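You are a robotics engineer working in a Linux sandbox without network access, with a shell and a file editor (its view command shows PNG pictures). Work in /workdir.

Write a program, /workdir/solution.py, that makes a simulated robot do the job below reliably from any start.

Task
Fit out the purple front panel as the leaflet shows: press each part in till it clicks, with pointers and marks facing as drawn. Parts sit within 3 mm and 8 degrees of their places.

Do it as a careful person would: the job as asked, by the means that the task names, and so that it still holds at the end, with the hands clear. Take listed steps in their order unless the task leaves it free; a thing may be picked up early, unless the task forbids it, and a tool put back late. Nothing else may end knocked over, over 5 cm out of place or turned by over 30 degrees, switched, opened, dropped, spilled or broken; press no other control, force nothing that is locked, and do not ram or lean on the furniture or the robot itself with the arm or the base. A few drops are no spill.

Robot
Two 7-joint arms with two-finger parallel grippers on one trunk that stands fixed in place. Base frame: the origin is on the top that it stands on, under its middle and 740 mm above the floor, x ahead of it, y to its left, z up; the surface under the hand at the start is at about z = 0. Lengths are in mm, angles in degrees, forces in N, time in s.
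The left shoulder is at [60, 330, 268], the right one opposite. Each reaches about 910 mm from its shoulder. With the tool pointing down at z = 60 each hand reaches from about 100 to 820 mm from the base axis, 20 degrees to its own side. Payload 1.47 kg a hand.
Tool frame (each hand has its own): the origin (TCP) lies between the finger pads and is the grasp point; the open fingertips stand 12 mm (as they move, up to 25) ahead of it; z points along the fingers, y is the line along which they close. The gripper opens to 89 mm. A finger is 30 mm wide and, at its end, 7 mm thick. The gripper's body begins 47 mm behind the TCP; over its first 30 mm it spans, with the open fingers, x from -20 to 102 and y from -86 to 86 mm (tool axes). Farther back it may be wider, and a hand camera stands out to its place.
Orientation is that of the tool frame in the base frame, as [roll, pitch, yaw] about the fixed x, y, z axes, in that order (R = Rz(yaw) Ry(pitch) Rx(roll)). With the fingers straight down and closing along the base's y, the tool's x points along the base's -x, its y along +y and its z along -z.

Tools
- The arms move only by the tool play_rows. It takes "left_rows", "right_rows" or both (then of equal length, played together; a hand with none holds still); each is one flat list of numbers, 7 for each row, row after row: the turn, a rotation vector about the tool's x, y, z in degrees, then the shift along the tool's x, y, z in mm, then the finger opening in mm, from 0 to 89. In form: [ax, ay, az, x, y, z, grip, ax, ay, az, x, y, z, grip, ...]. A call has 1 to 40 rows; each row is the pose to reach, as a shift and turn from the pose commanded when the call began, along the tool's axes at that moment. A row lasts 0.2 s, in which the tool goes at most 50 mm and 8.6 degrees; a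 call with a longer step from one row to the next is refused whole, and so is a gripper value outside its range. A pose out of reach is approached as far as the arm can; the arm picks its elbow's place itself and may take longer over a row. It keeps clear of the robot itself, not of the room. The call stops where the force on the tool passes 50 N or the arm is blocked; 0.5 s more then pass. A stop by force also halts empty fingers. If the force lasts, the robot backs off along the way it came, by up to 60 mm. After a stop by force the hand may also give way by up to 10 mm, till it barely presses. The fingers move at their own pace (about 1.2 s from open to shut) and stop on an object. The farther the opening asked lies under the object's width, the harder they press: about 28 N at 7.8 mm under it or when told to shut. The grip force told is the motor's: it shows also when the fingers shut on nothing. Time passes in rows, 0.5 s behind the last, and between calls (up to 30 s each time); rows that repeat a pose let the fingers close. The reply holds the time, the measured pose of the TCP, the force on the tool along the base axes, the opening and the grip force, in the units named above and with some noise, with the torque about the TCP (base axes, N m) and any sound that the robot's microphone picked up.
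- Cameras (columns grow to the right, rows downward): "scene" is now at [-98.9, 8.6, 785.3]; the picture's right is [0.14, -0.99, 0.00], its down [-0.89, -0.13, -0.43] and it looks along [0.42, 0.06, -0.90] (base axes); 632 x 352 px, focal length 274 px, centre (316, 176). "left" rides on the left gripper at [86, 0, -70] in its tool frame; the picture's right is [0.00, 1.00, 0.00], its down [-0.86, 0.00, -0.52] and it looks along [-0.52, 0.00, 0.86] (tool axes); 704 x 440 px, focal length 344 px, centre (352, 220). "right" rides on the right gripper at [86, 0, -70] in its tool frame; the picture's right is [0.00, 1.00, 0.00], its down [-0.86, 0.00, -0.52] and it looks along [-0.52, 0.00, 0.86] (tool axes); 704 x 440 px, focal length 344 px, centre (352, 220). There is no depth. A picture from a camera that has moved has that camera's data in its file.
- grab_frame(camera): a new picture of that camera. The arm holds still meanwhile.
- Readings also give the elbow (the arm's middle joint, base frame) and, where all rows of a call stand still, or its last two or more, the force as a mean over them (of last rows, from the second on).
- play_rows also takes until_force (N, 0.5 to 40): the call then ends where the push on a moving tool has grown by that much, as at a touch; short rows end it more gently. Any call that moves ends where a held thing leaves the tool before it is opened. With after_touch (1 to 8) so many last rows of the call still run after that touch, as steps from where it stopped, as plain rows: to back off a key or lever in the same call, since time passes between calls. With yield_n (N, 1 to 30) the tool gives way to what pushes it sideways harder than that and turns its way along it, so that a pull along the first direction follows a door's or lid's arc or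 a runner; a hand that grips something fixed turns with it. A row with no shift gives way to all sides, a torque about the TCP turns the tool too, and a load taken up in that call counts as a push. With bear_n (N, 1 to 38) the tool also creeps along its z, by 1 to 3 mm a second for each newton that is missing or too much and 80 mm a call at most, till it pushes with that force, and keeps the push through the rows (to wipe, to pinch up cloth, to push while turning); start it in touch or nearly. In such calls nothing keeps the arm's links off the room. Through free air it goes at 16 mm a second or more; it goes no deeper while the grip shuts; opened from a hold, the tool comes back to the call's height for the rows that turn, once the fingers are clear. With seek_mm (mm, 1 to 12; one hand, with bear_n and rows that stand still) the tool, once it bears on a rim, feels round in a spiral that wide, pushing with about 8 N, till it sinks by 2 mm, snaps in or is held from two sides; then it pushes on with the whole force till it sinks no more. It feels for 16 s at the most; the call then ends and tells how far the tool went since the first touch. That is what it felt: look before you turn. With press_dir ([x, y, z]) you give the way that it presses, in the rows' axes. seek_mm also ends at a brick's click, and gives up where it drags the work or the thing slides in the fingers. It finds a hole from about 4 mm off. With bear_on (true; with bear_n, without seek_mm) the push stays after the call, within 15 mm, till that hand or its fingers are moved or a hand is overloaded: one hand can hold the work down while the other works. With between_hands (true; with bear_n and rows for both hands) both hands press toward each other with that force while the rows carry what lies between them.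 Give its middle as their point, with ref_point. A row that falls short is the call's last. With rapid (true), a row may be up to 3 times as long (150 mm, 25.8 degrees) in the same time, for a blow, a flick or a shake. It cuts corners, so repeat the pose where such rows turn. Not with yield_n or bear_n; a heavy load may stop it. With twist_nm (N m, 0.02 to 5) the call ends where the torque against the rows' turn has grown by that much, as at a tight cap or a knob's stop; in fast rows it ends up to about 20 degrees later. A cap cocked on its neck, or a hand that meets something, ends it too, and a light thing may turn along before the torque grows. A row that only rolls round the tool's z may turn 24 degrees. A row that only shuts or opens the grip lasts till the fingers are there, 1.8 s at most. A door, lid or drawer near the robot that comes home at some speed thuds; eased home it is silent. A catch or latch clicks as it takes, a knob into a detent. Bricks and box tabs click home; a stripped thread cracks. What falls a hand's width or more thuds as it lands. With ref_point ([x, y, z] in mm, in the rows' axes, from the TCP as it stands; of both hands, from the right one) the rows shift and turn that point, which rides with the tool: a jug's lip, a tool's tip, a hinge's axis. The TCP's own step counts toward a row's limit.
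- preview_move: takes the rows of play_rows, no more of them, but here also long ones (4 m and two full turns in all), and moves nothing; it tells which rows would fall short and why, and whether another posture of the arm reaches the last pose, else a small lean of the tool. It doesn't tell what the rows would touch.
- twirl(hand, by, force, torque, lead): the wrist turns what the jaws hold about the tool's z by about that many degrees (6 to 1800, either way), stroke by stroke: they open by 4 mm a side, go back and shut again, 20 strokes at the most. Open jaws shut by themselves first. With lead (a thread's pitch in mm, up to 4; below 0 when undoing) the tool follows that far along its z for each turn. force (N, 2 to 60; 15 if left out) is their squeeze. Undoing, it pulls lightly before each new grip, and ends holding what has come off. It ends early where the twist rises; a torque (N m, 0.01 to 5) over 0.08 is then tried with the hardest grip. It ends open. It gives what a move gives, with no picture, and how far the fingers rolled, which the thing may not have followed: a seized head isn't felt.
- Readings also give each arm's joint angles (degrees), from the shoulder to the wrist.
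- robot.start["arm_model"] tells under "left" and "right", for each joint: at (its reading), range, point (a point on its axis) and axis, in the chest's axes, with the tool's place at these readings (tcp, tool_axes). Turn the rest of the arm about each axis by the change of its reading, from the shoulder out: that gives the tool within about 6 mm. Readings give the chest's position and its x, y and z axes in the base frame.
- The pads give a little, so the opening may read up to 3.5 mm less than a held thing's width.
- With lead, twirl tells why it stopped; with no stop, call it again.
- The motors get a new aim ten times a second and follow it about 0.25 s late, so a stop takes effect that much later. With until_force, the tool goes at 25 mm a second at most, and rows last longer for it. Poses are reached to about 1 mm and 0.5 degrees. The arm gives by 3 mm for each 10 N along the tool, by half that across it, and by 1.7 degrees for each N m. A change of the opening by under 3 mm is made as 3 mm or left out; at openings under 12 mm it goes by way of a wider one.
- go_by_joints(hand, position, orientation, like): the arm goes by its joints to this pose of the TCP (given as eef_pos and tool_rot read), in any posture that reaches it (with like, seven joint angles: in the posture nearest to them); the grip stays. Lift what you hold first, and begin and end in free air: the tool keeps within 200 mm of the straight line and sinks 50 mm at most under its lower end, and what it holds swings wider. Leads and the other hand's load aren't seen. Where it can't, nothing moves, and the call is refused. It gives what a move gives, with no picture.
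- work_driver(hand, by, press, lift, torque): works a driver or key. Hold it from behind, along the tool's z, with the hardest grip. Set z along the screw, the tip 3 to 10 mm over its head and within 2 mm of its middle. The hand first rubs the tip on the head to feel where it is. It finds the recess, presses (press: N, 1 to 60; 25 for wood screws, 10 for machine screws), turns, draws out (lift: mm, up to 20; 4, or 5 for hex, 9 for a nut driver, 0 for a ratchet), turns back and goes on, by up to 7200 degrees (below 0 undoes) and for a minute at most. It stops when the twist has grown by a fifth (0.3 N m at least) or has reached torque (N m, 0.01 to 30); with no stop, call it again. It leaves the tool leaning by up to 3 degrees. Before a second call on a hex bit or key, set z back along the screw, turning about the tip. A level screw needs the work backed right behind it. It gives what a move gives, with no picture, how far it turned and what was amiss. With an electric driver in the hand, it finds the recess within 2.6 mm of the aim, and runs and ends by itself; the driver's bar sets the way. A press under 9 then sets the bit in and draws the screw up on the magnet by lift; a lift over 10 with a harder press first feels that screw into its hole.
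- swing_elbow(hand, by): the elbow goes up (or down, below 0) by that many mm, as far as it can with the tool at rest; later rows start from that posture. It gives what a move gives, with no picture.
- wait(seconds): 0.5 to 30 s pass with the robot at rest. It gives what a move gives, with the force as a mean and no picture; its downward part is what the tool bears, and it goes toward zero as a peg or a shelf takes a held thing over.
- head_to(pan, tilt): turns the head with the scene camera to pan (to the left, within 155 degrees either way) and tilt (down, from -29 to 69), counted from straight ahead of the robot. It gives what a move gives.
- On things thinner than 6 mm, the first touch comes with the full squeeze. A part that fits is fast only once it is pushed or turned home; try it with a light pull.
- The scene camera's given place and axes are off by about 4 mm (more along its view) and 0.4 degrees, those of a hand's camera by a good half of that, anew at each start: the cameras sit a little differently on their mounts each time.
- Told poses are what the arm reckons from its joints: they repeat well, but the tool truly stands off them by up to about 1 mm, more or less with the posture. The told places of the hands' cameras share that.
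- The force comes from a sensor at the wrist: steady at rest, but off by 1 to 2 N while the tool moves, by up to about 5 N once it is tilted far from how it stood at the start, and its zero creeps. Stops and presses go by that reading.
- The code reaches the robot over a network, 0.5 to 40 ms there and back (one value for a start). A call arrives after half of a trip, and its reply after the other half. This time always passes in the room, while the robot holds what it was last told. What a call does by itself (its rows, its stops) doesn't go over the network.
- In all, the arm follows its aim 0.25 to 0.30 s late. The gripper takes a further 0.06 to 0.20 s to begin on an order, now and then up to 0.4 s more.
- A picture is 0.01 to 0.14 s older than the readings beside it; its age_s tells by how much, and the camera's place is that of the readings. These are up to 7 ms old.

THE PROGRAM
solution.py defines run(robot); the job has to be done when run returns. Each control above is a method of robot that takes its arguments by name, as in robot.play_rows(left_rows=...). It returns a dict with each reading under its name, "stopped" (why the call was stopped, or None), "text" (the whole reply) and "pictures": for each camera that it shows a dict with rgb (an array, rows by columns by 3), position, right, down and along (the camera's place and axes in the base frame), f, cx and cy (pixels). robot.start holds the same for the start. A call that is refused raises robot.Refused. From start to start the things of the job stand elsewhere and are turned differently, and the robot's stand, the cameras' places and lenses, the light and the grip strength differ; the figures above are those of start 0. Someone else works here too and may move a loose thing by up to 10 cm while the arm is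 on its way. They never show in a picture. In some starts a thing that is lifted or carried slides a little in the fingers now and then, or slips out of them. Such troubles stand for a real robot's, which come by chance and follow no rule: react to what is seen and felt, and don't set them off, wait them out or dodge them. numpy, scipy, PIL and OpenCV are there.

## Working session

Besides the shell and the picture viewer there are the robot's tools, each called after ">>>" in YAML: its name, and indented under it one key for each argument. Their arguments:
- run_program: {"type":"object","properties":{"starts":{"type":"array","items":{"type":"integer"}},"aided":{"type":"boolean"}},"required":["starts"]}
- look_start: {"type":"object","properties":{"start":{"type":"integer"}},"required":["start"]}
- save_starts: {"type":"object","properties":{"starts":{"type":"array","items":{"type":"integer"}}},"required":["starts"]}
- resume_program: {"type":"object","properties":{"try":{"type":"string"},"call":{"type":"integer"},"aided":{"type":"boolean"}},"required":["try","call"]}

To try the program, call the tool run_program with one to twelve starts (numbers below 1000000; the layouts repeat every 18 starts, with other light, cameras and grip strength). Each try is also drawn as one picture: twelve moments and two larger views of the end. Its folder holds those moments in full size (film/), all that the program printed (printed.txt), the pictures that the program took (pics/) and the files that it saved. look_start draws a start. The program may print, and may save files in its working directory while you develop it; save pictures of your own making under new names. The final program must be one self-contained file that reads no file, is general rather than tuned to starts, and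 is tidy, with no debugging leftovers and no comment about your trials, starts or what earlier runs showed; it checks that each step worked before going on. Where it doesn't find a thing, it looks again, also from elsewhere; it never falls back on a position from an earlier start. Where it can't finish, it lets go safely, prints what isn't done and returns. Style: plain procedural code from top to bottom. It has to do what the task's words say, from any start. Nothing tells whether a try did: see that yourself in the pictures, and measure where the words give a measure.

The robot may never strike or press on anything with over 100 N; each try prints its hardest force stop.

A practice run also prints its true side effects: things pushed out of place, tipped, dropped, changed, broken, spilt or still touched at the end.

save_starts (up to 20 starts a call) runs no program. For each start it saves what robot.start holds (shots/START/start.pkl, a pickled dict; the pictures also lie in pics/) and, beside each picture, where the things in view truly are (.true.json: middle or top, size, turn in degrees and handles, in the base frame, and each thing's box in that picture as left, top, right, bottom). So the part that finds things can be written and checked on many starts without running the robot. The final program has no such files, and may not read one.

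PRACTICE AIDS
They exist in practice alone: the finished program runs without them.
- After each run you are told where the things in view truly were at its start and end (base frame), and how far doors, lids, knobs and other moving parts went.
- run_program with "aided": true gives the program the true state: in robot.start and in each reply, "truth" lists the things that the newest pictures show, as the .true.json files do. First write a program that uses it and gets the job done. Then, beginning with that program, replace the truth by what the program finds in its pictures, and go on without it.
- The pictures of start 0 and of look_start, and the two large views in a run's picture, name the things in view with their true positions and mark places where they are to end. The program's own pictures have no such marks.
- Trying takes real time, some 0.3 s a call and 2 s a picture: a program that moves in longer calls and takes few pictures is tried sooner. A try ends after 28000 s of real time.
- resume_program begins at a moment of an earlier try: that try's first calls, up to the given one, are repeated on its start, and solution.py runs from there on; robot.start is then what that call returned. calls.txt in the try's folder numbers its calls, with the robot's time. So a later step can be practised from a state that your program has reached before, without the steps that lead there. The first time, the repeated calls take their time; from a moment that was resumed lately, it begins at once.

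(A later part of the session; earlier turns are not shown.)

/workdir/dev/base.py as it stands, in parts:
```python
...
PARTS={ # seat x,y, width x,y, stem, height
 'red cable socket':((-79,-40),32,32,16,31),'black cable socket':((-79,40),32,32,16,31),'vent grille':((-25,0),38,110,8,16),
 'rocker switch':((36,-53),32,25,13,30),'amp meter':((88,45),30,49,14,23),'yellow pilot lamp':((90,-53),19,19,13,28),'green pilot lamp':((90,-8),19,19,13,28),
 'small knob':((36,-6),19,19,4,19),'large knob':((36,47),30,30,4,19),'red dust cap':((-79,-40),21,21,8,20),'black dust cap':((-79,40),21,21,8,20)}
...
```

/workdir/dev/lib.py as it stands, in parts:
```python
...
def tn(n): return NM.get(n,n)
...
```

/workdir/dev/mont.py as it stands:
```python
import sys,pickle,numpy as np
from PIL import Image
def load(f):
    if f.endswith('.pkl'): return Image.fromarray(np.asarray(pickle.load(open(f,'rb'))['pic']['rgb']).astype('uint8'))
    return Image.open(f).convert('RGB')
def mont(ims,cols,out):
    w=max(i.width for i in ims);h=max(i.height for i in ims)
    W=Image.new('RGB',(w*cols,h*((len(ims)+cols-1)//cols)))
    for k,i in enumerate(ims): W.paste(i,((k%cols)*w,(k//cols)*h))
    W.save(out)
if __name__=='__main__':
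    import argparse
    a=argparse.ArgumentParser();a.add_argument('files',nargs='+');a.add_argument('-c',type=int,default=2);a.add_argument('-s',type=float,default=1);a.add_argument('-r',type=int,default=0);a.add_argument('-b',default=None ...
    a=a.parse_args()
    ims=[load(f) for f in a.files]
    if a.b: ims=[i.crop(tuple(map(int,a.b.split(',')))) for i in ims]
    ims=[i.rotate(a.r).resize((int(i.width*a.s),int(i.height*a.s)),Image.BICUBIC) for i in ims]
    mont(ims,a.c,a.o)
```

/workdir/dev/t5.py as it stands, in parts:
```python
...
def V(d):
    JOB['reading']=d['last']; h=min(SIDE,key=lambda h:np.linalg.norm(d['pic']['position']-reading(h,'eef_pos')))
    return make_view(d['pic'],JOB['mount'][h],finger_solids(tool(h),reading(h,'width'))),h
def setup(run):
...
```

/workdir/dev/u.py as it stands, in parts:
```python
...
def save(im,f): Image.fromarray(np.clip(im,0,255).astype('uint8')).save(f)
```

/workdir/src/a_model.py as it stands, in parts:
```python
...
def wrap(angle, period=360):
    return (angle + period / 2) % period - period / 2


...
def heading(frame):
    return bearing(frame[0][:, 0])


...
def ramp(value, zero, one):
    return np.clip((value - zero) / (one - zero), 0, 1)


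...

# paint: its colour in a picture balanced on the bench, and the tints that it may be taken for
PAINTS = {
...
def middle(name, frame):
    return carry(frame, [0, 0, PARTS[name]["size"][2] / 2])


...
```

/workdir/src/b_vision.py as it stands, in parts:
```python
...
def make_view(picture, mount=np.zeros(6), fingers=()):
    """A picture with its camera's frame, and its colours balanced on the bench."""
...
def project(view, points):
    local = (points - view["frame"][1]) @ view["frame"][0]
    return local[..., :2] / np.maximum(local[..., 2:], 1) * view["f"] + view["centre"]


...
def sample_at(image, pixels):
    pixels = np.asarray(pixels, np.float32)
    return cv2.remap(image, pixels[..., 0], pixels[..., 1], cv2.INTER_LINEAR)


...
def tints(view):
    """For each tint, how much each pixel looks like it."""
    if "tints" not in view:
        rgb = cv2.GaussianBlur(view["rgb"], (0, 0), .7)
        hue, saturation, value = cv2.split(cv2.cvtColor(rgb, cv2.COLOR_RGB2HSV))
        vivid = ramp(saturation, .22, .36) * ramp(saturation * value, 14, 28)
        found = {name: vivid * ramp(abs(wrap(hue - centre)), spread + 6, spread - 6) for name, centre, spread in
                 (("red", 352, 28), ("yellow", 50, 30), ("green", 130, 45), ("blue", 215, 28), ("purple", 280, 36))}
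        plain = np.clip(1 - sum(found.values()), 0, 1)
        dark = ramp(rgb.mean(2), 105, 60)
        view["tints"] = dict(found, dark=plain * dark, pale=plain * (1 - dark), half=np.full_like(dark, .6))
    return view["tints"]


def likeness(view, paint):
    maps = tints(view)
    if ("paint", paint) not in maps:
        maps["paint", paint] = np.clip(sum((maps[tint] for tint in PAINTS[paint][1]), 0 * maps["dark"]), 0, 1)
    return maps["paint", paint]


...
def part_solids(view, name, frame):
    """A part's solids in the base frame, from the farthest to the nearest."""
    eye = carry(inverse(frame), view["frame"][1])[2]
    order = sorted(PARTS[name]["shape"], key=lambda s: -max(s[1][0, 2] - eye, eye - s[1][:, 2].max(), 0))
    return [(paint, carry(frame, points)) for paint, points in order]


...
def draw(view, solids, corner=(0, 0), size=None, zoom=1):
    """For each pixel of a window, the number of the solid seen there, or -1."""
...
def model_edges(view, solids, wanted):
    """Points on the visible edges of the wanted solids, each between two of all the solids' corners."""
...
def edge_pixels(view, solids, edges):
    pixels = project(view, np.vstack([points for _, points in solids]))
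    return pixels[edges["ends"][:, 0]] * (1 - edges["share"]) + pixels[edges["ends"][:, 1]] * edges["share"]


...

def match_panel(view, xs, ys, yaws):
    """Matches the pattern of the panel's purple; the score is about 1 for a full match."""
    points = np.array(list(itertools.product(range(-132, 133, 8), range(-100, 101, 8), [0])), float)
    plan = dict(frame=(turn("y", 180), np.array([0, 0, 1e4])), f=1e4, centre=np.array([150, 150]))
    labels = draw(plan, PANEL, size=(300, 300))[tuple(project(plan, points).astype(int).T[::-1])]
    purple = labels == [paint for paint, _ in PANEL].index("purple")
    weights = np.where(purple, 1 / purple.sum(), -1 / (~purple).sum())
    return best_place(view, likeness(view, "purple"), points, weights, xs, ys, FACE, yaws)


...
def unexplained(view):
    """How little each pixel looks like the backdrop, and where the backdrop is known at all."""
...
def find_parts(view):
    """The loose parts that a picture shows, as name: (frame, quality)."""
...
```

```bash
cd /workdir; cat dev/lib.py dev/t5.py dev/base.py; cat solution.py | head -300; nproc
```

```text
import sys,glob,pickle,time,json,os,numpy as np
from PIL import Image
np.set_printoptions(suppress=True,linewidth=220,precision=2)
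exec(compile(''.join(open(f).read() for f in sorted(glob.glob('/workdir/src/*.py'))),'sol','exec'))
from mont import mont
NM={'red socket':'red cable socket','black socket':'black cable socket','yellow lamp':'yellow pilot lamp','green lamp':'green pilot lamp','red cap':'red dust cap','black cap':'black dust cap'}
def tn(n): return NM.get(n,n)
def overlay(view,solids,wanted=None,box=None,s=3):
    E=model_edges(view,solids,range(len(solids)) if wanted is None else wanted); p=edge_pixels(view,solids,E)
    if box is None: box=(int(p[:,0].min()-15),int(p[:,1].min()-15),int(p[:,0].max()+15),int(p[:,1].max()+15))
    im=Image.fromarray(np.clip(view['rgb'],0,255).astype('uint8')).crop(box); im=np.array(im.resize((int(im.width*s),int(im.height*s)),Image.BICUBIC))
    for q in ((p-box[:2]+.5)*s-.5).round().astype(int):
        if 0<=q[0]<im.shape[1] and 0<=q[1]<im.shape[0]: im[q[1],q[0]]=(0,255,255)
    return Image.fromarray(im[::-1,::-1])
from lib import *
def V(d):
    JOB['reading']=d['last']; h=min(SIDE,key=lambda h:np.linalg.norm(d['pic']['position']-reading(h,'eef_pos')))
    return make_view(d['pic'],JOB['mount'][h],finger_solids(tool(h),reading(h,'width'))),h
def setup(run):
    LD=lambda n: pickle.load(open(f'{run}/{n}.pkl','rb'))
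    JOB.clear(); JOB.update(fitted=[],tumbled=set(),mount={h:np.zeros(6) for h in SIDE})
    if os.path.exists(run+'/job.pk') and __name__!='__main__': JOB.update(pickle.load(open(run+'/job.pk','rb'))); return LD
    t=time.time(); d=LD('scene'); v=make_view(d['pic']); T={t['name']:t for t in d['truth']}
    print(run,find_panel(v),JOB['panel'][1],heading(JOB['panel']).round(1),find_leaflet(v),JOB['leaflet'][1],heading(JOB['leaflet']).round(1),T['leaflet']['centre'],T['leaflet']['yaw'],round(time.time()-t,1))
    for h in SIDE:
        JOB['mount'][h],JOB['panel'],q=fit_mount([V(LD(f'cal_{h}{i}'))[0] for i in range(3)])
        measure_leaflet([V(LD(n))[0] for n in (f'cal_{h}2',f'survey_{h}0')])
        print('  ',h,JOB['mount'][h],JOB['panel'][1],heading(JOB['panel']).round(2),q.round(2),JOB['leaflet'][1],heading(JOB['leaflet']).round(1))
    pickle.dump(JOB,open(run+'/job.pk','wb'))
    return LD
if __name__=='__main__':
    for run in sorted(glob.glob('/workdir/runs/008*')): setup(run)
    for s in range(18):
        JOB.clear(); JOB.update(fitted=[])
        v=make_view(pickle.load(open(f'/workdir/shots/{s}/start.pkl','rb'))['pictures']['scene']); T={t['name']:t for t in json.load(open(f'/workdir/shots/{s}/pics/000_scene.true.json'))['things']}
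        print(s,find_panel(v) and (JOB['panel'][1][:2]-T['front panel']['centre'][:2]),heading(JOB['panel']).round(),find_leaflet(v) and (carry(JOB['leaflet'],[96.5,0,0])[:2]-T['leaflet']['centre'][:2]).round(),end=' | ')
import numpy as np, pickle, time, json
from scipy.spatial.transform import Rotation as Rot
S={}
def note(r):
    S['last']=r
    return r
def pose(hand):
    r=S['last']
    return np.array(r[hand+'_eef_pos'],float), Rot.from_euler('xyz',r[hand+'_tool_rot'],degrees=True).as_matrix()
def down(yaw=0,pitch=0):
    return Rot.from_euler('z',yaw,degrees=True).as_matrix()@np.diag([-1.,1,-1])@Rot.from_euler('y',pitch,degrees=True).as_matrix()
def rows_to(hand,p,R,grip,step=45,turn=8):
    p0,R0=pose(hand)
    d=R0.T@(np.array(p,float)-p0); a=Rot.from_matrix(R0.T@R).as_rotvec(degrees=True)
    n=int(max(1,np.ceil(np.linalg.norm(d)/step),np.ceil(np.linalg.norm(a)/turn)))
    return [[*(a*k/n),*(d*k/n),grip] for k in range(1,n+1)]
def play(hand,rows,**kw):
    return note(S['robot'].play_rows(**{hand+'_rows':[float(v) for r in rows for v in r]},**kw))
def move(hand,p,R,grip=89,step=45,turn=8,**kw):
    return play(hand,rows_to(hand,p,R,grip,step,turn),**kw)
def grab(cam,name=None):
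    r=S['robot'].grab_frame(camera=cam)
    pic=r['pictures'][cam]
    if name: pickle.dump(dict(pic=pic,truth=r.get('truth'),last={k:v for k,v in S['last'].items() if k!='pictures'}),open(name+'.pkl','wb'))
    return pic
CAM=np.array([86.,0,-70])
def cam_at(hand,c,yaw,pitch,grip=89):
    R=down(yaw,pitch)
    return move(hand,np.array(c)-R@CAM,R,grip)
def look_at(hand,target,yaw,elev_from_vertical,dist,grip=89,off=0):
    pitch=31.15-elev_from_vertical-off
    e=np.radians(elev_from_vertical); y=np.radians(yaw)
    d=np.array([np.sin(e)*np.cos(y),np.sin(e)*np.sin(y),-np.cos(e)])
    return cam_at(hand,np.array(target)-dist*d,yaw,pitch,grip)
SIDE={'left':1,'right':-1}
def shoulder(hand): return np.array([60.,330*SIDE[hand]])
def wrap(a): return (a+180)%360-180
def polar(hand):
    p,R=pose(hand); d=p[:2]-shoulder(hand); az=np.degrees(np.arctan2(d[1],d[0]))
    yaw=np.degrees(np.arctan2(-R[0,1],R[1,1])); near=S['last'][hand+'_joint angles'][6]+180
    return np.array([np.hypot(*d),az,p[2],near+wrap(SIDE[hand]*(yaw-az)-near)])
def topolar(hand,p,yaw):
    d=np.array(p[:2])-shoulder(hand); az=np.degrees(np.arctan2(d[1],d[0]))
    return np.array([np.hypot(*d),az,p[2],(SIDE[hand]*(yaw-az))%360])
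def unpolar(hand,q):
    a=np.radians(q[1]); return np.array([*(shoulder(hand)+q[0]*np.array([np.cos(a),np.sin(a)])),q[2]]), q[1]+SIDE[hand]*q[3]
def prev(hand,qs,grip=50):
    p0,R0=pose(hand); y0=unpolar(hand,polar(hand))[1]; rows=[]
    for q in qs:
        p,y=unpolar(hand,q); rows+=[0,0,-(y-y0),*(R0.T@(p-p0)),grip]
    return S['robot'].preview_move(**{hand+'_rows':[float(v) for v in rows]})
def travel(hand,p,yaw,grip,step=40):
    a=polar(hand); b=topolar(hand,p,yaw)
    n=int(max(1,np.ceil(np.sqrt((b[0]-a[0])**2+(b[2]-a[2])**2+(np.radians(b[1]-a[1])*max(a[0],b[0]))**2)/step),np.ceil(abs(unpolar(hand,a)[1]-unpolar(hand,b)[1])/7.5)))
    W=[unpolar(hand,a+(b-a)*k/n) for k in range(1,n+1)]
    for i in range(0,n,22):
        p0,R0=pose(hand)
        r=play(hand,[[*Rot.from_matrix(R0.T@down(y)).as_rotvec(degrees=True),*(R0.T@(q-p0)),grip] for q,y in W[i:i+22]])
        if r['stopped']: print('STOP',r['stopped']); break
    return r
def tip(w): return 12+np.sqrt(55**2-(35.465-(89-w)/2)**2)-42.04
STD={'stopped','text','clock','truth','pictures','chest position','chest axes','head pan, tilt'}
def show(tag,hand):
    r=S['last']
    ex={k:v for k,v in r.items() if k not in STD and not k.startswith(('left_','right_')) and 'joints allow' not in k and 'stopped' not in k}
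    print(' ',tag,r[hand+'_eef_pos'],'F',r[hand+'_force'],'w',r[hand+'_width'],r[hand+'_grip_force'],(r['stopped'] or '').split('): ')[-1][:45],ex or '')
PARTS={ # seat x,y, width x,y, stem, height
 'red cable socket':((-79,-40),32,32,16,31),'black cable socket':((-79,40),32,32,16,31),'vent grille':((-25,0),38,110,8,16),
 'rocker switch':((36,-53),32,25,13,30),'amp meter':((88,45),30,49,14,23),'yellow pilot lamp':((90,-53),19,19,13,28),'green pilot lamp':((90,-8),19,19,13,28),
 'small knob':((36,-6),19,19,4,19),'large knob':((36,47),30,30,4,19),'red dust cap':((-79,-40),21,21,8,20),'black dust cap':((-79,40),21,21,8,20)}
STD|={'arm_model'}
def note(r):
    S['last']=r
    if r.get('heard') not in (None,'snap') or (r['stopped'] and 'as was asked' not in r['stopped'] and 'it sank' not in r['stopped']): print('  !!',r['clock'],r.get('heard'),r['stopped'],r['left_eef_pos'],r['right_eef_pos'])
    return r
def jump(hand,p,yaw):
    r,az,z,rel=topolar(hand,p,yaw)
    a,b=r-76,z+246.8-268; d=np.hypot(a,b); base=np.arctan2(a,b)
    al=base-np.arccos(np.clip((297.7**2+d*d-351.2**2)/(2*297.7*d),-1,1)); be=base+np.arccos(np.clip((351.2**2+d*d-297.7**2)/(2*351.2*d),-1,1))
    q2=np.degrees(al)-10.2; q24=np.degrees(be)+12.7
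    like=[-SIDE[hand]*az,q2,0,q24-q2,0,180-q24,np.clip(rel-180,-172,172)]
    t=S['last']['clock']; t0=time.time()
    try: r=note(S['robot'].go_by_joints(hand=hand,position=[float(v) for v in p],orientation=[float(v) for v in Rot.from_matrix(down(yaw)).as_euler('xyz',degrees=True)],like=[float(v) for v in like]))
    except S['robot'].Refused as e:
        print('refused',e); return travel(hand,p,yaw,89)
    print('   jump',round(r['clock']-t,1),round(time.time()-t0,1),(np.array(r[hand+'_joint angles'])-like).round(),(pose(hand)[0]-p).round(1))
import numpy as np, pickle, time, json
from scipy.spatial.transform import Rotation as Rot
S={}
def note(r):
    S['last']=r
    return r
def pose(hand):
    r=S['last']
    return np.array(r[hand+'_eef_pos'],float), Rot.from_euler('xyz',r[hand+'_tool_rot'],degrees=True).as_matrix()
def down(yaw=0,pitch=0):
    return Rot.from_euler('z',yaw,degrees=True).as_matrix()@np.diag([-1.,1,-1])@Rot.from_euler('y',pitch,degrees=True).as_matrix()
def rows_to(hand,p,R,grip,step=45,turn=8):
    p0,R0=pose(hand)
    d=R0.T@(np.array(p,float)-p0); a=Rot.from_matrix(R0.T@R).as_rotvec(degrees=True)
    n=int(max(1,np.ceil(np.linalg.norm(d)/step),np.ceil(np.linalg.norm(a)/turn)))
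    return [[*(a*k/n),*(d*k/n),grip] for k in range(1,n+1)]
def play(hand,rows,**kw):
    return note(S['robot'].play_rows(**{hand+'_rows':[float(v) for r in rows for v in r]},**kw))
def move(hand,p,R,grip=89,step=45,turn=8,**kw):
    return play(hand,rows_to(hand,p,R,grip,step,turn),**kw)
def grab(cam,name=None):
    r=S['robot'].grab_frame(camera=cam)
    pic=r['pictures'][cam]
    if name: pickle.dump(dict(pic=pic,truth=r.get('truth'),last={k:v for k,v in S['last'].items() if k!='pictures'}),open(name+'.pkl','wb'))
    return pic
CAM=np.array([86.,0,-70])
def cam_at(hand,c,yaw,pitch,grip=89):
    R=down(yaw,pitch)
    return move(hand,np.array(c)-R@CAM,R,grip)
def look_at(hand,target,yaw,elev_from_vertical,dist,grip=89,off=0):
    pitch=31.15-elev_from_vertical-off
    e=np.radians(elev_from_vertical); y=np.radians(yaw)
    d=np.array([np.sin(e)*np.cos(y),np.sin(e)*np.sin(y),-np.cos(e)])
    return cam_at(hand,np.array(target)-dist*d,yaw,pitch,grip)
SIDE={'left':1,'right':-1}
def shoulder(hand): return np.array([60.,330*SIDE[hand]])
def wrap(a): return (a+180)%360-180
def polar(hand):
    p,R=pose(hand); d=p[:2]-shoulder(hand); az=np.degrees(np.arctan2(d[1],d[0]))
    yaw=np.degrees(np.arctan2(-R[0,1],R[1,1])); near=S['last'][hand+'_joint angles'][6]+180
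    return np.array([np.hypot(*d),az,p[2],near+wrap(SIDE[hand]*(yaw-az)-near)])
def topolar(hand,p,yaw):
    d=np.array(p[:2])-shoulder(hand); az=np.degrees(np.arctan2(d[1],d[0]))
    return np.array([np.hypot(*d),az,p[2],(SIDE[hand]*(yaw-az))%360])
def unpolar(hand,q):
    a=np.radians(q[1]); return np.array([*(shoulder(hand)+q[0]*np.array([np.cos(a),np.sin(a)])),q[2]]), q[1]+SIDE[hand]*q[3]
def prev(hand,qs,grip=50):
    p0,R0=pose(hand); y0=unpolar(hand,polar(hand))[1]; rows=[]
    for q in qs:
        p,y=unpolar(hand,q); rows+=[0,0,-(y-y0),*(R0.T@(p-p0)),grip]
    return S['robot'].preview_move(**{hand+'_rows':[float(v) for v in rows]})
def travel(hand,p,yaw,grip,step=40):
    a=polar(hand); b=topolar(hand,p,yaw)
    n=int(max(1,np.ceil(np.sqrt((b[0]-a[0])**2+(b[2]-a[2])**2+(np.radians(b[1]-a[1])*max(a[0],b[0]))**2)/step),np.ceil(abs(unpolar(hand,a)[1]-unpolar(hand,b)[1])/7.5)))
    W=[unpolar(hand,a+(b-a)*k/n) for k in range(1,n+1)]
    for i in range(0,n,22):
        p0,R0=pose(hand)
        r=play(hand,[[*Rot.from_matrix(R0.T@down(y)).as_rotvec(degrees=True),*(R0.T@(q-p0)),grip] for q,y in W[i:i+22]])
        if r['stopped']: print('STOP',r['stopped']); break
    return r
def tip(w): return 12+np.sqrt(55**2-(35.465-(89-w)/2)**2)-42.04
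STD={'stopped','text','clock','truth','pictures','chest position','chest axes','head pan, tilt'}
def show(tag,hand):
    r=S['last']
    ex={k:v for k,v in r.items() if k not in STD and not k.startswith(('left_','right_')) and 'joints allow' not in k and 'stopped' not in k}
    print(' ',tag,r[hand+'_eef_pos'],'F',r[hand+'_force'],'w',r[hand+'_width'],r[hand+'_grip_force'],(r['stopped'] or '').split('): ')[-1][:45],ex or '')
PARTS={ # seat x,y, width x,y, stem, height
 'red cable socket':((-79,-40),32,32,16,31),'black cable socket':((-79,40),32,32,16,31),'vent grille':((-25,0),38,110,8,16),
 'rocker switch':((36,-53),32,25,13,30),'amp meter':((88,45),30,49,14,23),'yellow pilot lamp':((90,-53),19,19,13,28),'green pilot lamp':((90,-8),19,19,13,28),
 'small knob':((36,-6),19,19,4,19),'large knob':((36,47),30,30,4,19),'red dust cap':((-79,-40),21,21,8,20),'black dust cap':((-79,40),21,21,8,20)}
STD|={'arm_model'}
def note(r):
    S['last']=r
    if r.get('heard') not in (None,'snap') or (r['stopped'] and 'as was asked' not in r['stopped'] and 'it sank' not in r['stopped']): print('  !!',r['clock'],r.get('heard'),r['stopped'],r['left_eef_pos'],r['right_eef_pos'])
    return r
def jump(hand,p,yaw):
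    r,az,z,rel=topolar(hand,p,yaw)
    a,b=r-76,z+246.8-268; d=np.hypot(a,b); base=np.arctan2(a,b)
    al=base-np.arccos(np.clip((297.7**2+d*d-351.2**2)/(2*297.7*d),-1,1)); be=base+np.arccos(np.clip((351.2**2+d*d-297.7**2)/(2*351.2*d),-1,1))
    q2=np.degrees(al)-10.2; q24=np.degrees(be)+12.7
    like=[-SIDE[hand]*az,q2,0,q24-q2,0,180-q24,np.clip(rel-180,-172,172)]
    t=S['last']['clock']; t0=time.time()
    try: r=note(S['robot'].go_by_joints(hand=hand,position=[float(v) for v in p],orientation=[float(v) for v in Rot.from_matrix(down(yaw)).as_euler('xyz',degrees=True)],like=[float(v) for v in like]))
    except S['robot'].Refused as e:
        print('refused',e); return travel(hand,p,yaw,89)
    print('   jump',round(r['clock']-t,1),round(time.time()-t0,1),(np.array(r[hand+'_joint angles'])-like).round(),(pose(hand)[0]-p).round(1))
def shift(h,d,G,n=1,**kw):
    return play(h,[[0,0,0,*(pose(h)[1].T@np.array(d)),G]]*n,**kw)
def push(h,G):
    tot=np.zeros(3); inward=shoulder(h)-pose(h)[0][:2]; inward/=np.linalg.norm(inward)
    for F in (9,14,19,24,29,34):
        f=np.array(S['last'][h+'_force']); dz=(F-f[2])/1.8
        d=np.r_[f[:2]/4+.3*dz*inward,-dz]; tot+=d
        r=shift(h,d,G); show(f'push{F} {tot.round(1)} T{r[h+"_ft_torque"]}',h)
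        if r.get('heard'): break
    shift(h,-tot,G); show('relax',h)
def run(robot):
    S['robot']=robot; note(robot.start); h='right'; G=0
    def tr():
        t=[t for t in robot.grab_frame(camera=h)['truth'] if 'rocker' in t['name']][0]; print('   true',t['centre'],t['yaw'],t['tilt'],t['foot_top_z'])
    play(h,[[0]*6+[33]]); shift(h,[0,0,30],33)
    travel(h,[381-6,-48,90],-90,0); shift(h,[0,0,0],0); move(h,[375,-48,84],down(-90),0)
    play(h,[[0,0,0,0,0,z,G] for z in np.arange(2,28,2)],until_force=4); show('touch',h)
    push(h,0); tr()
    push(h,0); tr()
    shift(h,[0,0,30],0)
    t=S['last']['clock']; play(h,[[0,0,a,0,0,0,0] for a in (22,44,66,88)]); print(S['last']['clock']-t,S['last']['right_joint angles'])
2
```

```bash
cd /workdir/dev; cat > t6.py <<'E'
from lib import *
JOB.update(fitted=[],tumbled=set())
d=pickle.load(open('/workdir/runs/008_start10/scene.pkl','rb'))
v=make_view(d['pic'])
T={t['name']:t for t in d['truth']}; print(T['front panel'])
p=likeness(v,'purple')
t=time.time(); print(match_panel(v, range(100, 650, 10), range(-400, 401, 10), range(0, 360, 10)),time.time()-t)
c=T['front panel']['centre']
print(match_panel(v,[c[0]],[c[1]],[0]))
px=project(v,np.array([[c[0]-50,c[1],38],[c[0]-100,c[1],38],[c[0],c[1]+70,38]])).astype(int)
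for q in px: print(v['rgb'][q[1],q[0]],cv2.cvtColor(v['rgb'],cv2.COLOR_RGB2HSV)[q[1],q[0]])
Image.fromarray(np.vstack([np.clip(v['rgb'],0,255).astype('uint8'),np.dstack([p*255]*3).astype('uint8')])).save('/workdir/pics/m.png')
E
python3 t6.py
```

```text
Traceback (most recent call last):
  File "/workdir/dev/t6.py", line 5, in <module>
    T={t['name']:t for t in d['truth']}; print(T['front panel'])
                                               ~^^^^^^^^^^^^^^^
KeyError: 'front panel'
```

View /workdir/pics/m.png

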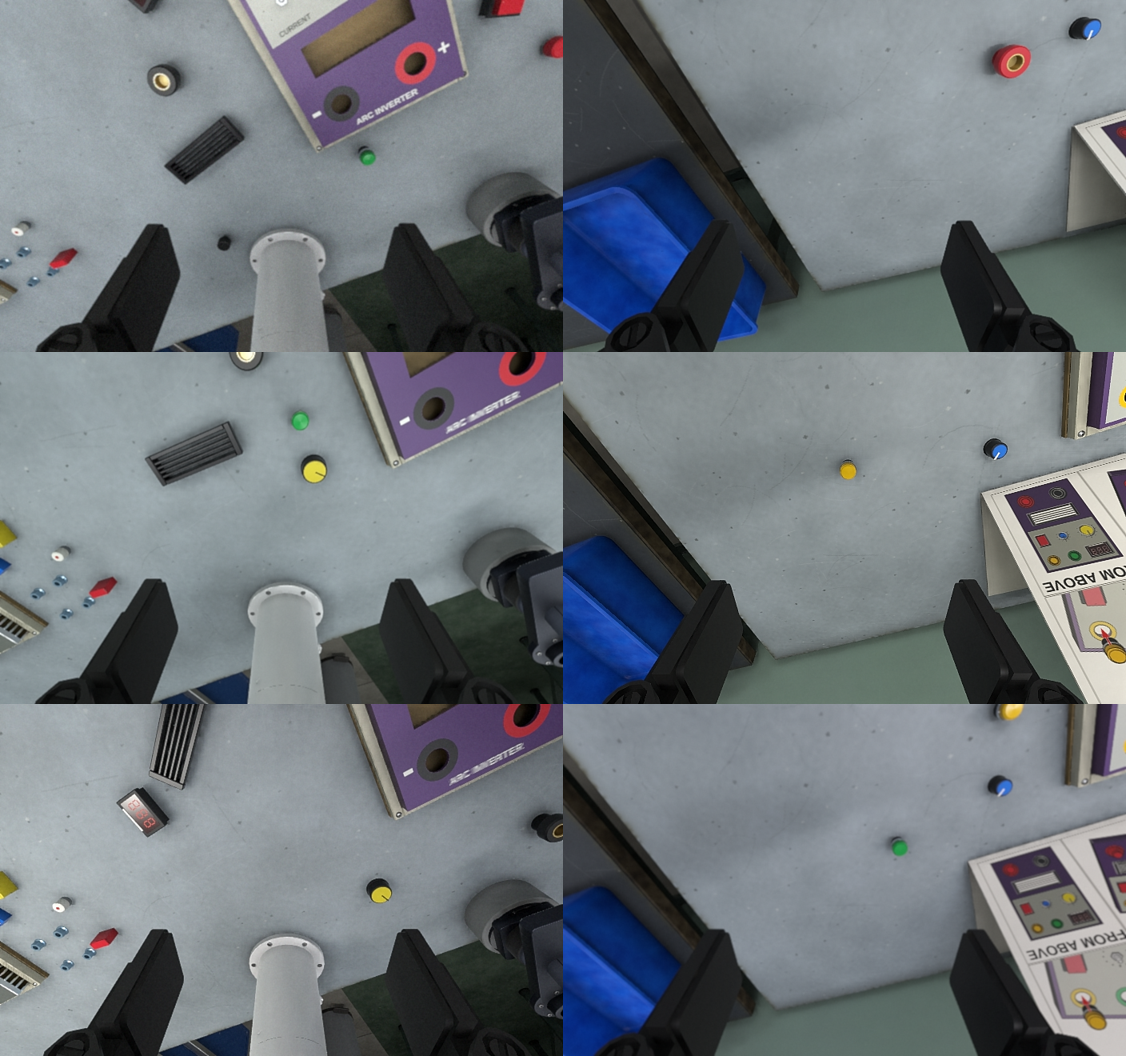

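```bash
cd /workdir/dev; cat > t6.py <<'E'
from lib import *
ims=[]
for r in sorted(glob.glob('/workdir/runs/008*')):
    d=pickle.load(open(r+'/scene.pkl','rb'))
    print(r,[t['name'] for t in d['truth']],d['last']['head pan, tilt'],d['pic']['position'],d['pic']['along'])
    ims.append(np.array(d['pic']['rgb'],'uint8'))
print([i.shape for i in ims])
Image.fromarray(np.vstack([np.hstack(ims[:2]),np.hstack(ims[2:4])])).save('/workdir/pics/m.png')
E
python3 t6.py; grep -n scene /workdir/runs/008_start10/calls.txt; head -8 /workdir/runs/008_start10/calls.txt | cut -c1-200
```

```text
/workdir/runs/008_start10 ['black cable socket', 'black dust cap', 'red cable socket', 'red dust cap', 'green pilot lamp', 'yellow pilot lamp', 'large knob', 'small knob', 'rocker switch', 'amp meter', 'vent grille', 'finned heatsink'] [-8.4, 63.4] [-97.5  -9.2 786.6] [ 0.44 -0.07 -0.89]
/workdir/runs/008_start13 ['black cable socket', 'black dust cap', 'red cable socket', 'red dust cap', 'green pilot lamp', 'yellow pilot lamp', 'large knob', 'small knob', 'rocker switch', 'amp meter', 'vent grille', 'thermal switch', 'snubber capacitor'] [3.8, 62.9] [-96.3   4.2 787.2] [ 0.46  0.03 -0.89]
/workdir/runs/008_start16 ['black cable socket', 'black dust cap', 'red cable socket', 'red dust cap', 'green pilot lamp', 'yellow pilot lamp', 'large knob', 'small knob', 'rocker switch', 'amp meter', 'vent grille'] [-3.7, 64.0] [-97.7  -4.  785.9] [ 0.44 -0.03 -0.9 ]
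/workdir/runs/008_start19 ['black cable socket', 'black dust cap', 'red cable socket', 'red dust cap', 'green pilot lamp', 'yellow pilot lamp', 'large knob', 'small knob', 'rocker switch', 'amp meter', 'vent grille', 'thermal switch'] [-4.8, 62.0] [-95.4  -5.4 788.2] [ 0.47 -0.04 -0.88]
/workdir/runs/008_start22 ['black cable socket', 'red cable socket', 'red dust cap', 'green pilot lamp', 'yellow pilot lamp', 'large knob', 'small knob', 'rocker switch', 'amp meter', 'vent grille'] [24.7, 63.0] [-102.1   26.7  787.1] [ 0.41  0.19 -0.89]
/workdir/runs/008_start4 ['black cable socket', 'red cable socket', 'red dust cap', 'green pilot lamp', 'yellow pilot lamp', 'large knob', 'small knob', 'rocker switch', 'amp meter', 'vent grille', 'snubber capacitor'] [17.1, 61.8] [-97.8  19.2 788.4] [ 0.45  0.14 -0.88]
[(352, 632, 3), (352, 632, 3), (352, 632, 3), (352, 632, 3), (352, 632, 3), (352, 632, 3)]
1 3.6 s go_by_joints
2 7.5 s go_by_joints
3 7.5 s grab_frame
4 11.4 s go_by_joints
5 11.4 s grab_frame
6 15.2 s go_by_joints
7 15.2 s grab_frame
8 17.1 s go_by_joints
```

View /workdir/pics/m.png

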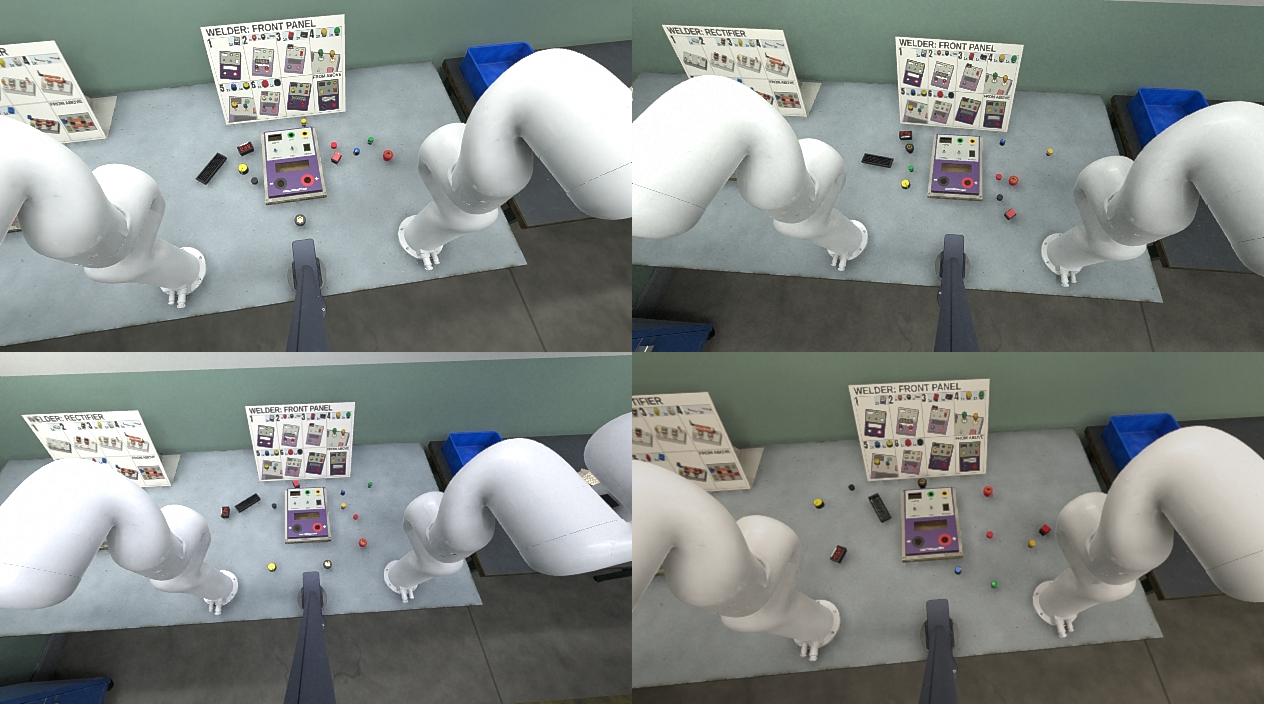

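```bash
cd /workdir/dev; cat > t6.py <<'E'
from lib import *
JOB.update(fitted=[],tumbled=set())
d=pickle.load(open('/workdir/runs/008_start10/scene.pkl','rb'))
v=make_view(d['pic'])
T={t['name']:t for t in json.load(open(f'/workdir/shots/10/pics/000_scene.true.json'))['things']}; print(T.keys()); print(T['front panel'])
p=likeness(v,'purple')
t=time.time(); print(match_panel(v, range(100, 650, 10), range(-400, 401, 10), range(0, 360, 10)),time.time()-t)
c=T['front panel']['centre']
print(match_panel(v,[c[0]],[c[1]],[0]))
px=project(v,np.array([[c[0]-50,c[1],38],[c[0]-100,c[1],38],[c[0]-20,c[1]+70,38]])).astype(int)
for q in px: print(v['rgb'][q[1],q[0]],cv2.cvtColor(v['rgb'],cv2.COLOR_RGB2HSV)[q[1],q[0]])
Image.fromarray(np.vstack([np.clip(v['rgb'],0,255).astype('uint8'),np.dstack([p*255]*3).astype('uint8')])).save('/workdir/pics/m.png')
E
python3 t6.py
```

```text
dict_keys(['black cable socket', 'black dust cap', 'red cable socket', 'red dust cap', 'green pilot lamp', 'yellow pilot lamp', 'large knob', 'small knob', 'rocker switch', 'amp meter', 'vent grille', 'front panel', 'leaflet'])
{'name': 'front panel', 'centre': [345.0, 5.0, 30.0], 'size': [160.0, 230.0, 43.0], 'yaw': -90.0, 'tilt': 0, 'foot_top_z': [8.0, 51.0], 'box': [264, 126, 323, 199]}
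(np.float64(0.3393443927057505), [np.float64(340.0), np.float64(0.0), np.float64(38.0), 0]) 8.81152892112732
(np.float64(0.31818038066990817), [np.float64(345.0), np.float64(5.0), np.float64(38.0), 0])
[107.5   80.69 115.93] [285.64   0.3  115.93]
[111.67  87.67 122.03] [281.9    0.28 122.03]
[106.67  79.91 118.98] [281.09   0.33 118.98]
```

```bash
cd /workdir/dev; cat > t6.py <<'E'
from lib import *
for s in range(18):
    JOB.clear(); JOB.update(fitted=[],tumbled=set())
    st=pickle.load(open(f'/workdir/shots/{s}/start.pkl','rb'))
    T={t['name']:t for t in json.load(open(f'/workdir/shots/{s}/pics/000_scene.true.json'))['things']}
    c=T['front panel']['centre']; out=''
    for cam in ('scene','left','right'):
        v=make_view(st['pictures'][cam])
        P=np.array([[c[0]-50,c[1]+y,38] for y in (-60,-30,0,30,60)]+[[c[0]-80,c[1],38]])
        px=project(v,P)
        ok=((px>0)&(px<np.array(v['rgb'].shape[1::-1])-1)).all(1)
        if ok.sum()<3: out+=' '*40; continue
        col=np.median(sample_at(cv2.GaussianBlur(v['rgb'],(0,0),.7),px[ok][None])[0],0)
        out+=' %3d %3d %3d hsv %3d %.2f %3d |         '%(*col,*cv2.cvtColor(col[None,None],cv2.COLOR_RGB2HSV)[0,0])
    print(s,out)
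E
python3 t6.py
```

```text
0  103  76 115 hsv 282 0.34 115 |           87  65  98 hsv 280 0.33  98 |          116  90 126 hsv 283 0.28 126 |         
1   95  70 105 hsv 283 0.33 105 |           99  76 110 hsv 280 0.31 110 |          100  77 111 hsv 280 0.31 111 |         
2   98  74 107 hsv 284 0.31 107 |                                                                                         
3  103  78 101 hsv 304 0.25 103 |           98  72 111 hsv 279 0.35 111 |                                                 
4  115  86 126 hsv 283 0.31 126 |                                                                                         
5  108  78 113 hsv 292 0.31 113 |                                                                                         
6   91  66 102 hsv 281 0.35 102 |           98  76 108 hsv 281 0.29 108 |                                                 
7   98  69 105 hsv 287 0.34 105 |          101  76 110 hsv 283 0.31 110 |          105  80 116 hsv 282 0.30 116 |         
8  115  89 122 hsv 287 0.27 122 |                                                                                         
9   93  66 104 hsv 281 0.36 104 |           87  64 100 hsv 279 0.36 100 |                                                 
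10   97  72 106 hsv 284 0.31 106 |          102  80 113 hsv 280 0.29 113 |                                                 
11  105  80 114 hsv 284 0.30 114 |                                                  106  83 118 hsv 278 0.29 118 |         
12   98  72 109 hsv 281 0.34 109 |           89  67 102 hsv 277 0.34 102 |          100  80 112 hsv 278 0.28 112 |         
13   96  70 105 hsv 284 0.33 105 |                                                  100  76 108 hsv 283 0.30 108 |         
14   92  68 100 hsv 285 0.32 100 |                                                                                         
15   94  69  99 hsv 289 0.30  99 |           93  70 105 hsv 279 0.33 105 |                                                 
16  108  80 120 hsv 282 0.33 120 |                                                                                         
17  103  76 113 hsv 283 0.33 113 |                                                                                         
```

```bash
cd /workdir; python3 - <<'E'
p='src/b_vision.py'; s=open(p).read()
old=s[s.index("        vivid = ramp(saturation, .22, .36)"):s.index("        plain = np.clip")]
new='''        found = {name: ramp(abs(wrap(hue - centre)), spread + 6, spread - 6)
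                 * ramp(saturation, .6 * vivid, vivid) * ramp(saturation * value, 40 * vivid, 80 * vivid)
                 for name, (centre, spread, vivid) in HUES.items()}
'''
s=s.replace(old,new)
s=s.replace('''def match_panel(view, xs, ys, yaws):''','''def match_panel(view, xs, ys, yaws, step=8):''')
s=s.replace("range(-132, 133, 8), range(-100, 101, 8)","range(-132, 133, step), range(-100, 101, step)")
s=s.replace("range(-400, 401, 10), range(0, 360, 10))","range(-400, 401, 10), range(0, 360, 15), 20)")
open(p,'w').write(s)
p='src/a_model.py'; s=open(p).read()
s=s.replace('''# paint: its colour''','''# tint: its hue, how far that may be off, and the saturation from which on it is sure
HUES = {"red": (352, 28, .36), "yellow": (50, 30, .36), "green": (130, 45, .36), "blue": (215, 28, .36),
        "purple": (284, 36, .22)}

# paint: its colour''')
open(p,'w').write(s)
E
cd dev; sed -i "s/T={t\['name'\]:t for t in d\['truth'\]}\$/T={t['name']:t for t in json.load(open('\/workdir\/shots\/%d\/pics\/000_scene.true.json'%(int(run.split('start')[1])%18)))['things']}/" t5.py; python3 t5.py
```

```text
/workdir/runs/008_start10 True [338.   4.  38.] 0.0 True [535.   4.   0.] 0.0 [629.0, 5.0, 133.0] -90.0 2.4
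   left [ 0.2  -0.29  0.36  0.34 -0.17 -0.31] [344.43   4.73  38.  ] -0.11 0.95 [535.82   6.14   0.  ] 0.5
   right [-1.9  -0.05 -0.88  0.29 -0.06  0.01] [346.06   5.63  38.  ] -0.21 0.95 [539.02   2.52   0.  ] -0.4
/workdir/runs/008_start13 True [340.   2.  38.] 0.0 True [525.  26.   0.] -2.0 [614.0, 23.0, 133.0] -92.0 2.1
   left [ 1.94 -1.89 -2.36 -0.08 -0.21  0.23] [345.09   5.46  38.  ] -0.27 0.96 [521.29  26.13   0.  ] -1.5
   right [ 0.81 -1.9  -2.36 -0.    0.05  0.06] [343.79   5.8   38.  ] 0.16 0.96 [520.61  27.39   0.  ] -2.4
/workdir/runs/008_start16 True [344.   6.  38.] 0.0 True [545.   6.   0.] 0.0 [629.0, 5.0, 133.0] -90.0 2.4
   left [-1.42 -0.67 -0.97  0.07  0.12 -0.1 ] [344.08   5.26  38.  ] 0.1 0.95 [536.11   7.54   0.  ] 0.6
   right [-0.89  0.08  2.16 -0.01  0.2  -0.22] [345.55   4.68  38.  ] 0.1 0.96 [537.28   2.58   0.  ] -0.4
/workdir/runs/008_start19 True [338.  14.  38.] 0.0 True [535.  14.   0.] 0.0 [629.0, 5.0, 133.0] -90.0 2.5
   left [-1.04  4.25  1.84  0.09  0.07  0.11] [346.08   4.95  38.  ] 0.13 0.96 [537.66   7.3    0.  ] 0.7
   right [-0.77 -1.55 -2.84 -0.12 -0.1   0.17] [344.52   7.16  38.  ] 0.07 0.96 [537.07   4.35   0.  ] -0.3
/workdir/runs/008_start22 True [346. 102.  38.] 0.0 True [545. 134.   0.] 2.0 [627.0, 142.0, 133.0] -89.0 2.6
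   left [0.18 2.43 1.5  0.1  0.09 0.04] [345.23 105.65  38.  ] 0.05 0.95 [534.83 138.74   0.  ] 1.4
   right [ 0.77 -2.55  2.09  0.03  0.12 -0.14] [343.49 106.34  38.  ] 0.14 0.96 [534.83 140.84   0.  ] 0.8
/workdir/runs/008_start4 True [342. 104.  38.] 0.0 True [540. 136.   0.] 2.0 [627.0, 142.0, 133.0] -89.0 2.8
   left [ 0.85 -0.51 -0.89 -0.16 -0.26  0.15] [345.23 104.2   38.  ] 0.15 0.95 [535.89 138.08   0.  ] 1.4
   right [ 0.84  1.66 -5.29 -0.05  0.01 -0.17] [345.48 105.18  38.  ] -0.04 0.96 [535.85 138.41   0.  ] 0.5
0 [-1.  3.] 0.0 [8. 6.] | 1 [-7.  3.] 0.0 [-2.  3.] | 2 [-1.  9.] 0.0 [8. 9.] | 3 [-11.  -3.] 0.0 [-7. -4.] | 4 [-3. -1.] 0.0 [ 9. -3.] | 5 [ 7. -5.] 0.0 [16. -9.] | 6 [-3. -1.] 0.0 [7. 5.] | 7 [-5.  5.] 0.0 [2. 7.] | 8 [-5. -1.] 0.0 [6. 2.] | 9 [-3.  7.] 0.0 [-1.  6.] | 10 [-7. -1.] 0.0 [ 2. -1.] | 11 [-5. -7.] 0.0 [ 7. -6.] | 12 [-5. -5.] 0.0 [ 2. -7.] | 13 [-3. -3.] 0.0 [ 8. -5.] | 14 [-7.  7.] 0.0 [2. 8.] | 15 [-11.  -1.] 0.0 [-5.  3.] | 16 [-1.  1.] 0.0 [8. 1.] | 17 [-1. -3.] 0.0 [ 8. -4.] | 
```

```bash
cd /workdir/dev; cat > t7.py <<'E'
from t5 import *
import t5
def report(d,v,found,tag,only=None):
    T={t['name']:t for t in d['truth']}; out=[]
    for n in PARTS:
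        if n in JOB['fitted']: continue
        t=T.get(tn(n))
        if n in found:
            f,q=found[n]
            if not t: out.append(f'FALSE {n} {f[1].round()} q{q:.2f}'); continue
            e=middle(n,f)[:2]-t['centre'][:2]; rep=PARTS[n]['repeat']; dy=wrap(heading(f)-t['yaw']-90,rep) if rep else 0
            if np.linalg.norm(e)>3 or abs(dy)>5 or q<.6 or n==only: out.append(f'{"*" if n==only else ""}{n} e{e.round(1)} y{dy:.0f} q{q:.2f}')
        elif t:
            px=project(v,np.array(t['centre'],float)); inside=(px>12).all() and px[0]<692 and px[1]<428 and draw(v,v['fingers'])[int(px[1]),int(px[0])]<0
            if inside: out.append(f'MISS {n} {px.round()}')
    print(tag,len(found),'; '.join(out))
if __name__=='__main__':
  for run in sorted(glob.glob('/workdir/runs/008*')):
    LD=setup(run)
    for n in ['survey_left0','survey_left1','survey_right0','survey_right1']:
        d=LD(n); t=time.time(); v,h=V(d); f=find_parts(v); report(d,v,f,f'{run[-7:]} {n} {time.time()-t:.1f}s')
E
python3 t7.py
```

```text
start10 survey_left0 1.3s 1 MISS vent grille [289.  52.]
start10 survey_left1 1.3s 4 MISS vent grille [261.  94.]; amp meter e[-39.7  89.9] y-147 q0.48
start10 survey_right0 1.1s 5 
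start10 survey_right1 1.6s 5 
start13 survey_left0 1.2s 2 MISS vent grille [327.  45.]
start13 survey_left1 0.8s 3 
start13 survey_right0 0.5s 2 
start13 survey_right1 1.4s 5 
start16 survey_left0 1.1s 4 
start16 survey_left1 1.7s 3 MISS vent grille [224.  33.]
start16 survey_right0 0.7s 3 
start16 survey_right1 1.4s 4 
start19 survey_left0 1.0s 3 
start19 survey_left1 1.2s 3 
start19 survey_right0 0.5s 2 red cap e[   5.6 -180.1] y0 q0.45
start19 survey_right1 1.3s 5 
start22 survey_left0 1.4s 4 FALSE black cap [293. 368.   0.] q0.44
start22 survey_left1 1.9s 5 
start22 survey_right0 0.5s 2 
start22 survey_right1 1.2s 3 
_start4 survey_left0 1.0s 4 FALSE black cap [294. 361.  -0.] q0.47
_start4 survey_left1 2.0s 5 MISS black socket [207.  98.]; rocker switch e[0.8 0.2] y1 q0.41
_start4 survey_right0 0.5s 2 
_start4 survey_right1 0.9s 3 
```

```bash
cd /workdir/dev; cat > t8.py <<'E'
from t5 import *
cases=[(a.split(':')) for a in sys.argv[1:]]
ims=[]
for r,n in cases:
    LD=setup('/workdir/runs/008_start'+r); d=LD(n); v,h=V(d); odd,known=unexplained(v); f=find_parts(v)
    im=np.clip(v['rgb'],0,255).astype('uint8').copy()
    for k,(fr,q) in f.items():
        s=part_solids(v,k,fr); E=model_edges(v,s,range(len(s))); p=edge_pixels(v,s,E).round().astype(int); im[p[:,1],p[:,0]]=(0,255,255)
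        cv2.putText(im,f'{k} {q:.2f}',tuple(int(a) for a in p.max(0)),0,.4,(255,255,0))
    ims.append(np.hstack([im[:260],(np.dstack([odd,odd,odd*.7+.3*(1-known)])*255).astype('uint8')[:260]]))
Image.fromarray(np.vstack(ims)).save('/workdir/pics/m.png')
E
python3 t8.py 10:survey_left1 19:survey_right0 4:survey_left0 4:survey_left1
```

```text
(no output)
```

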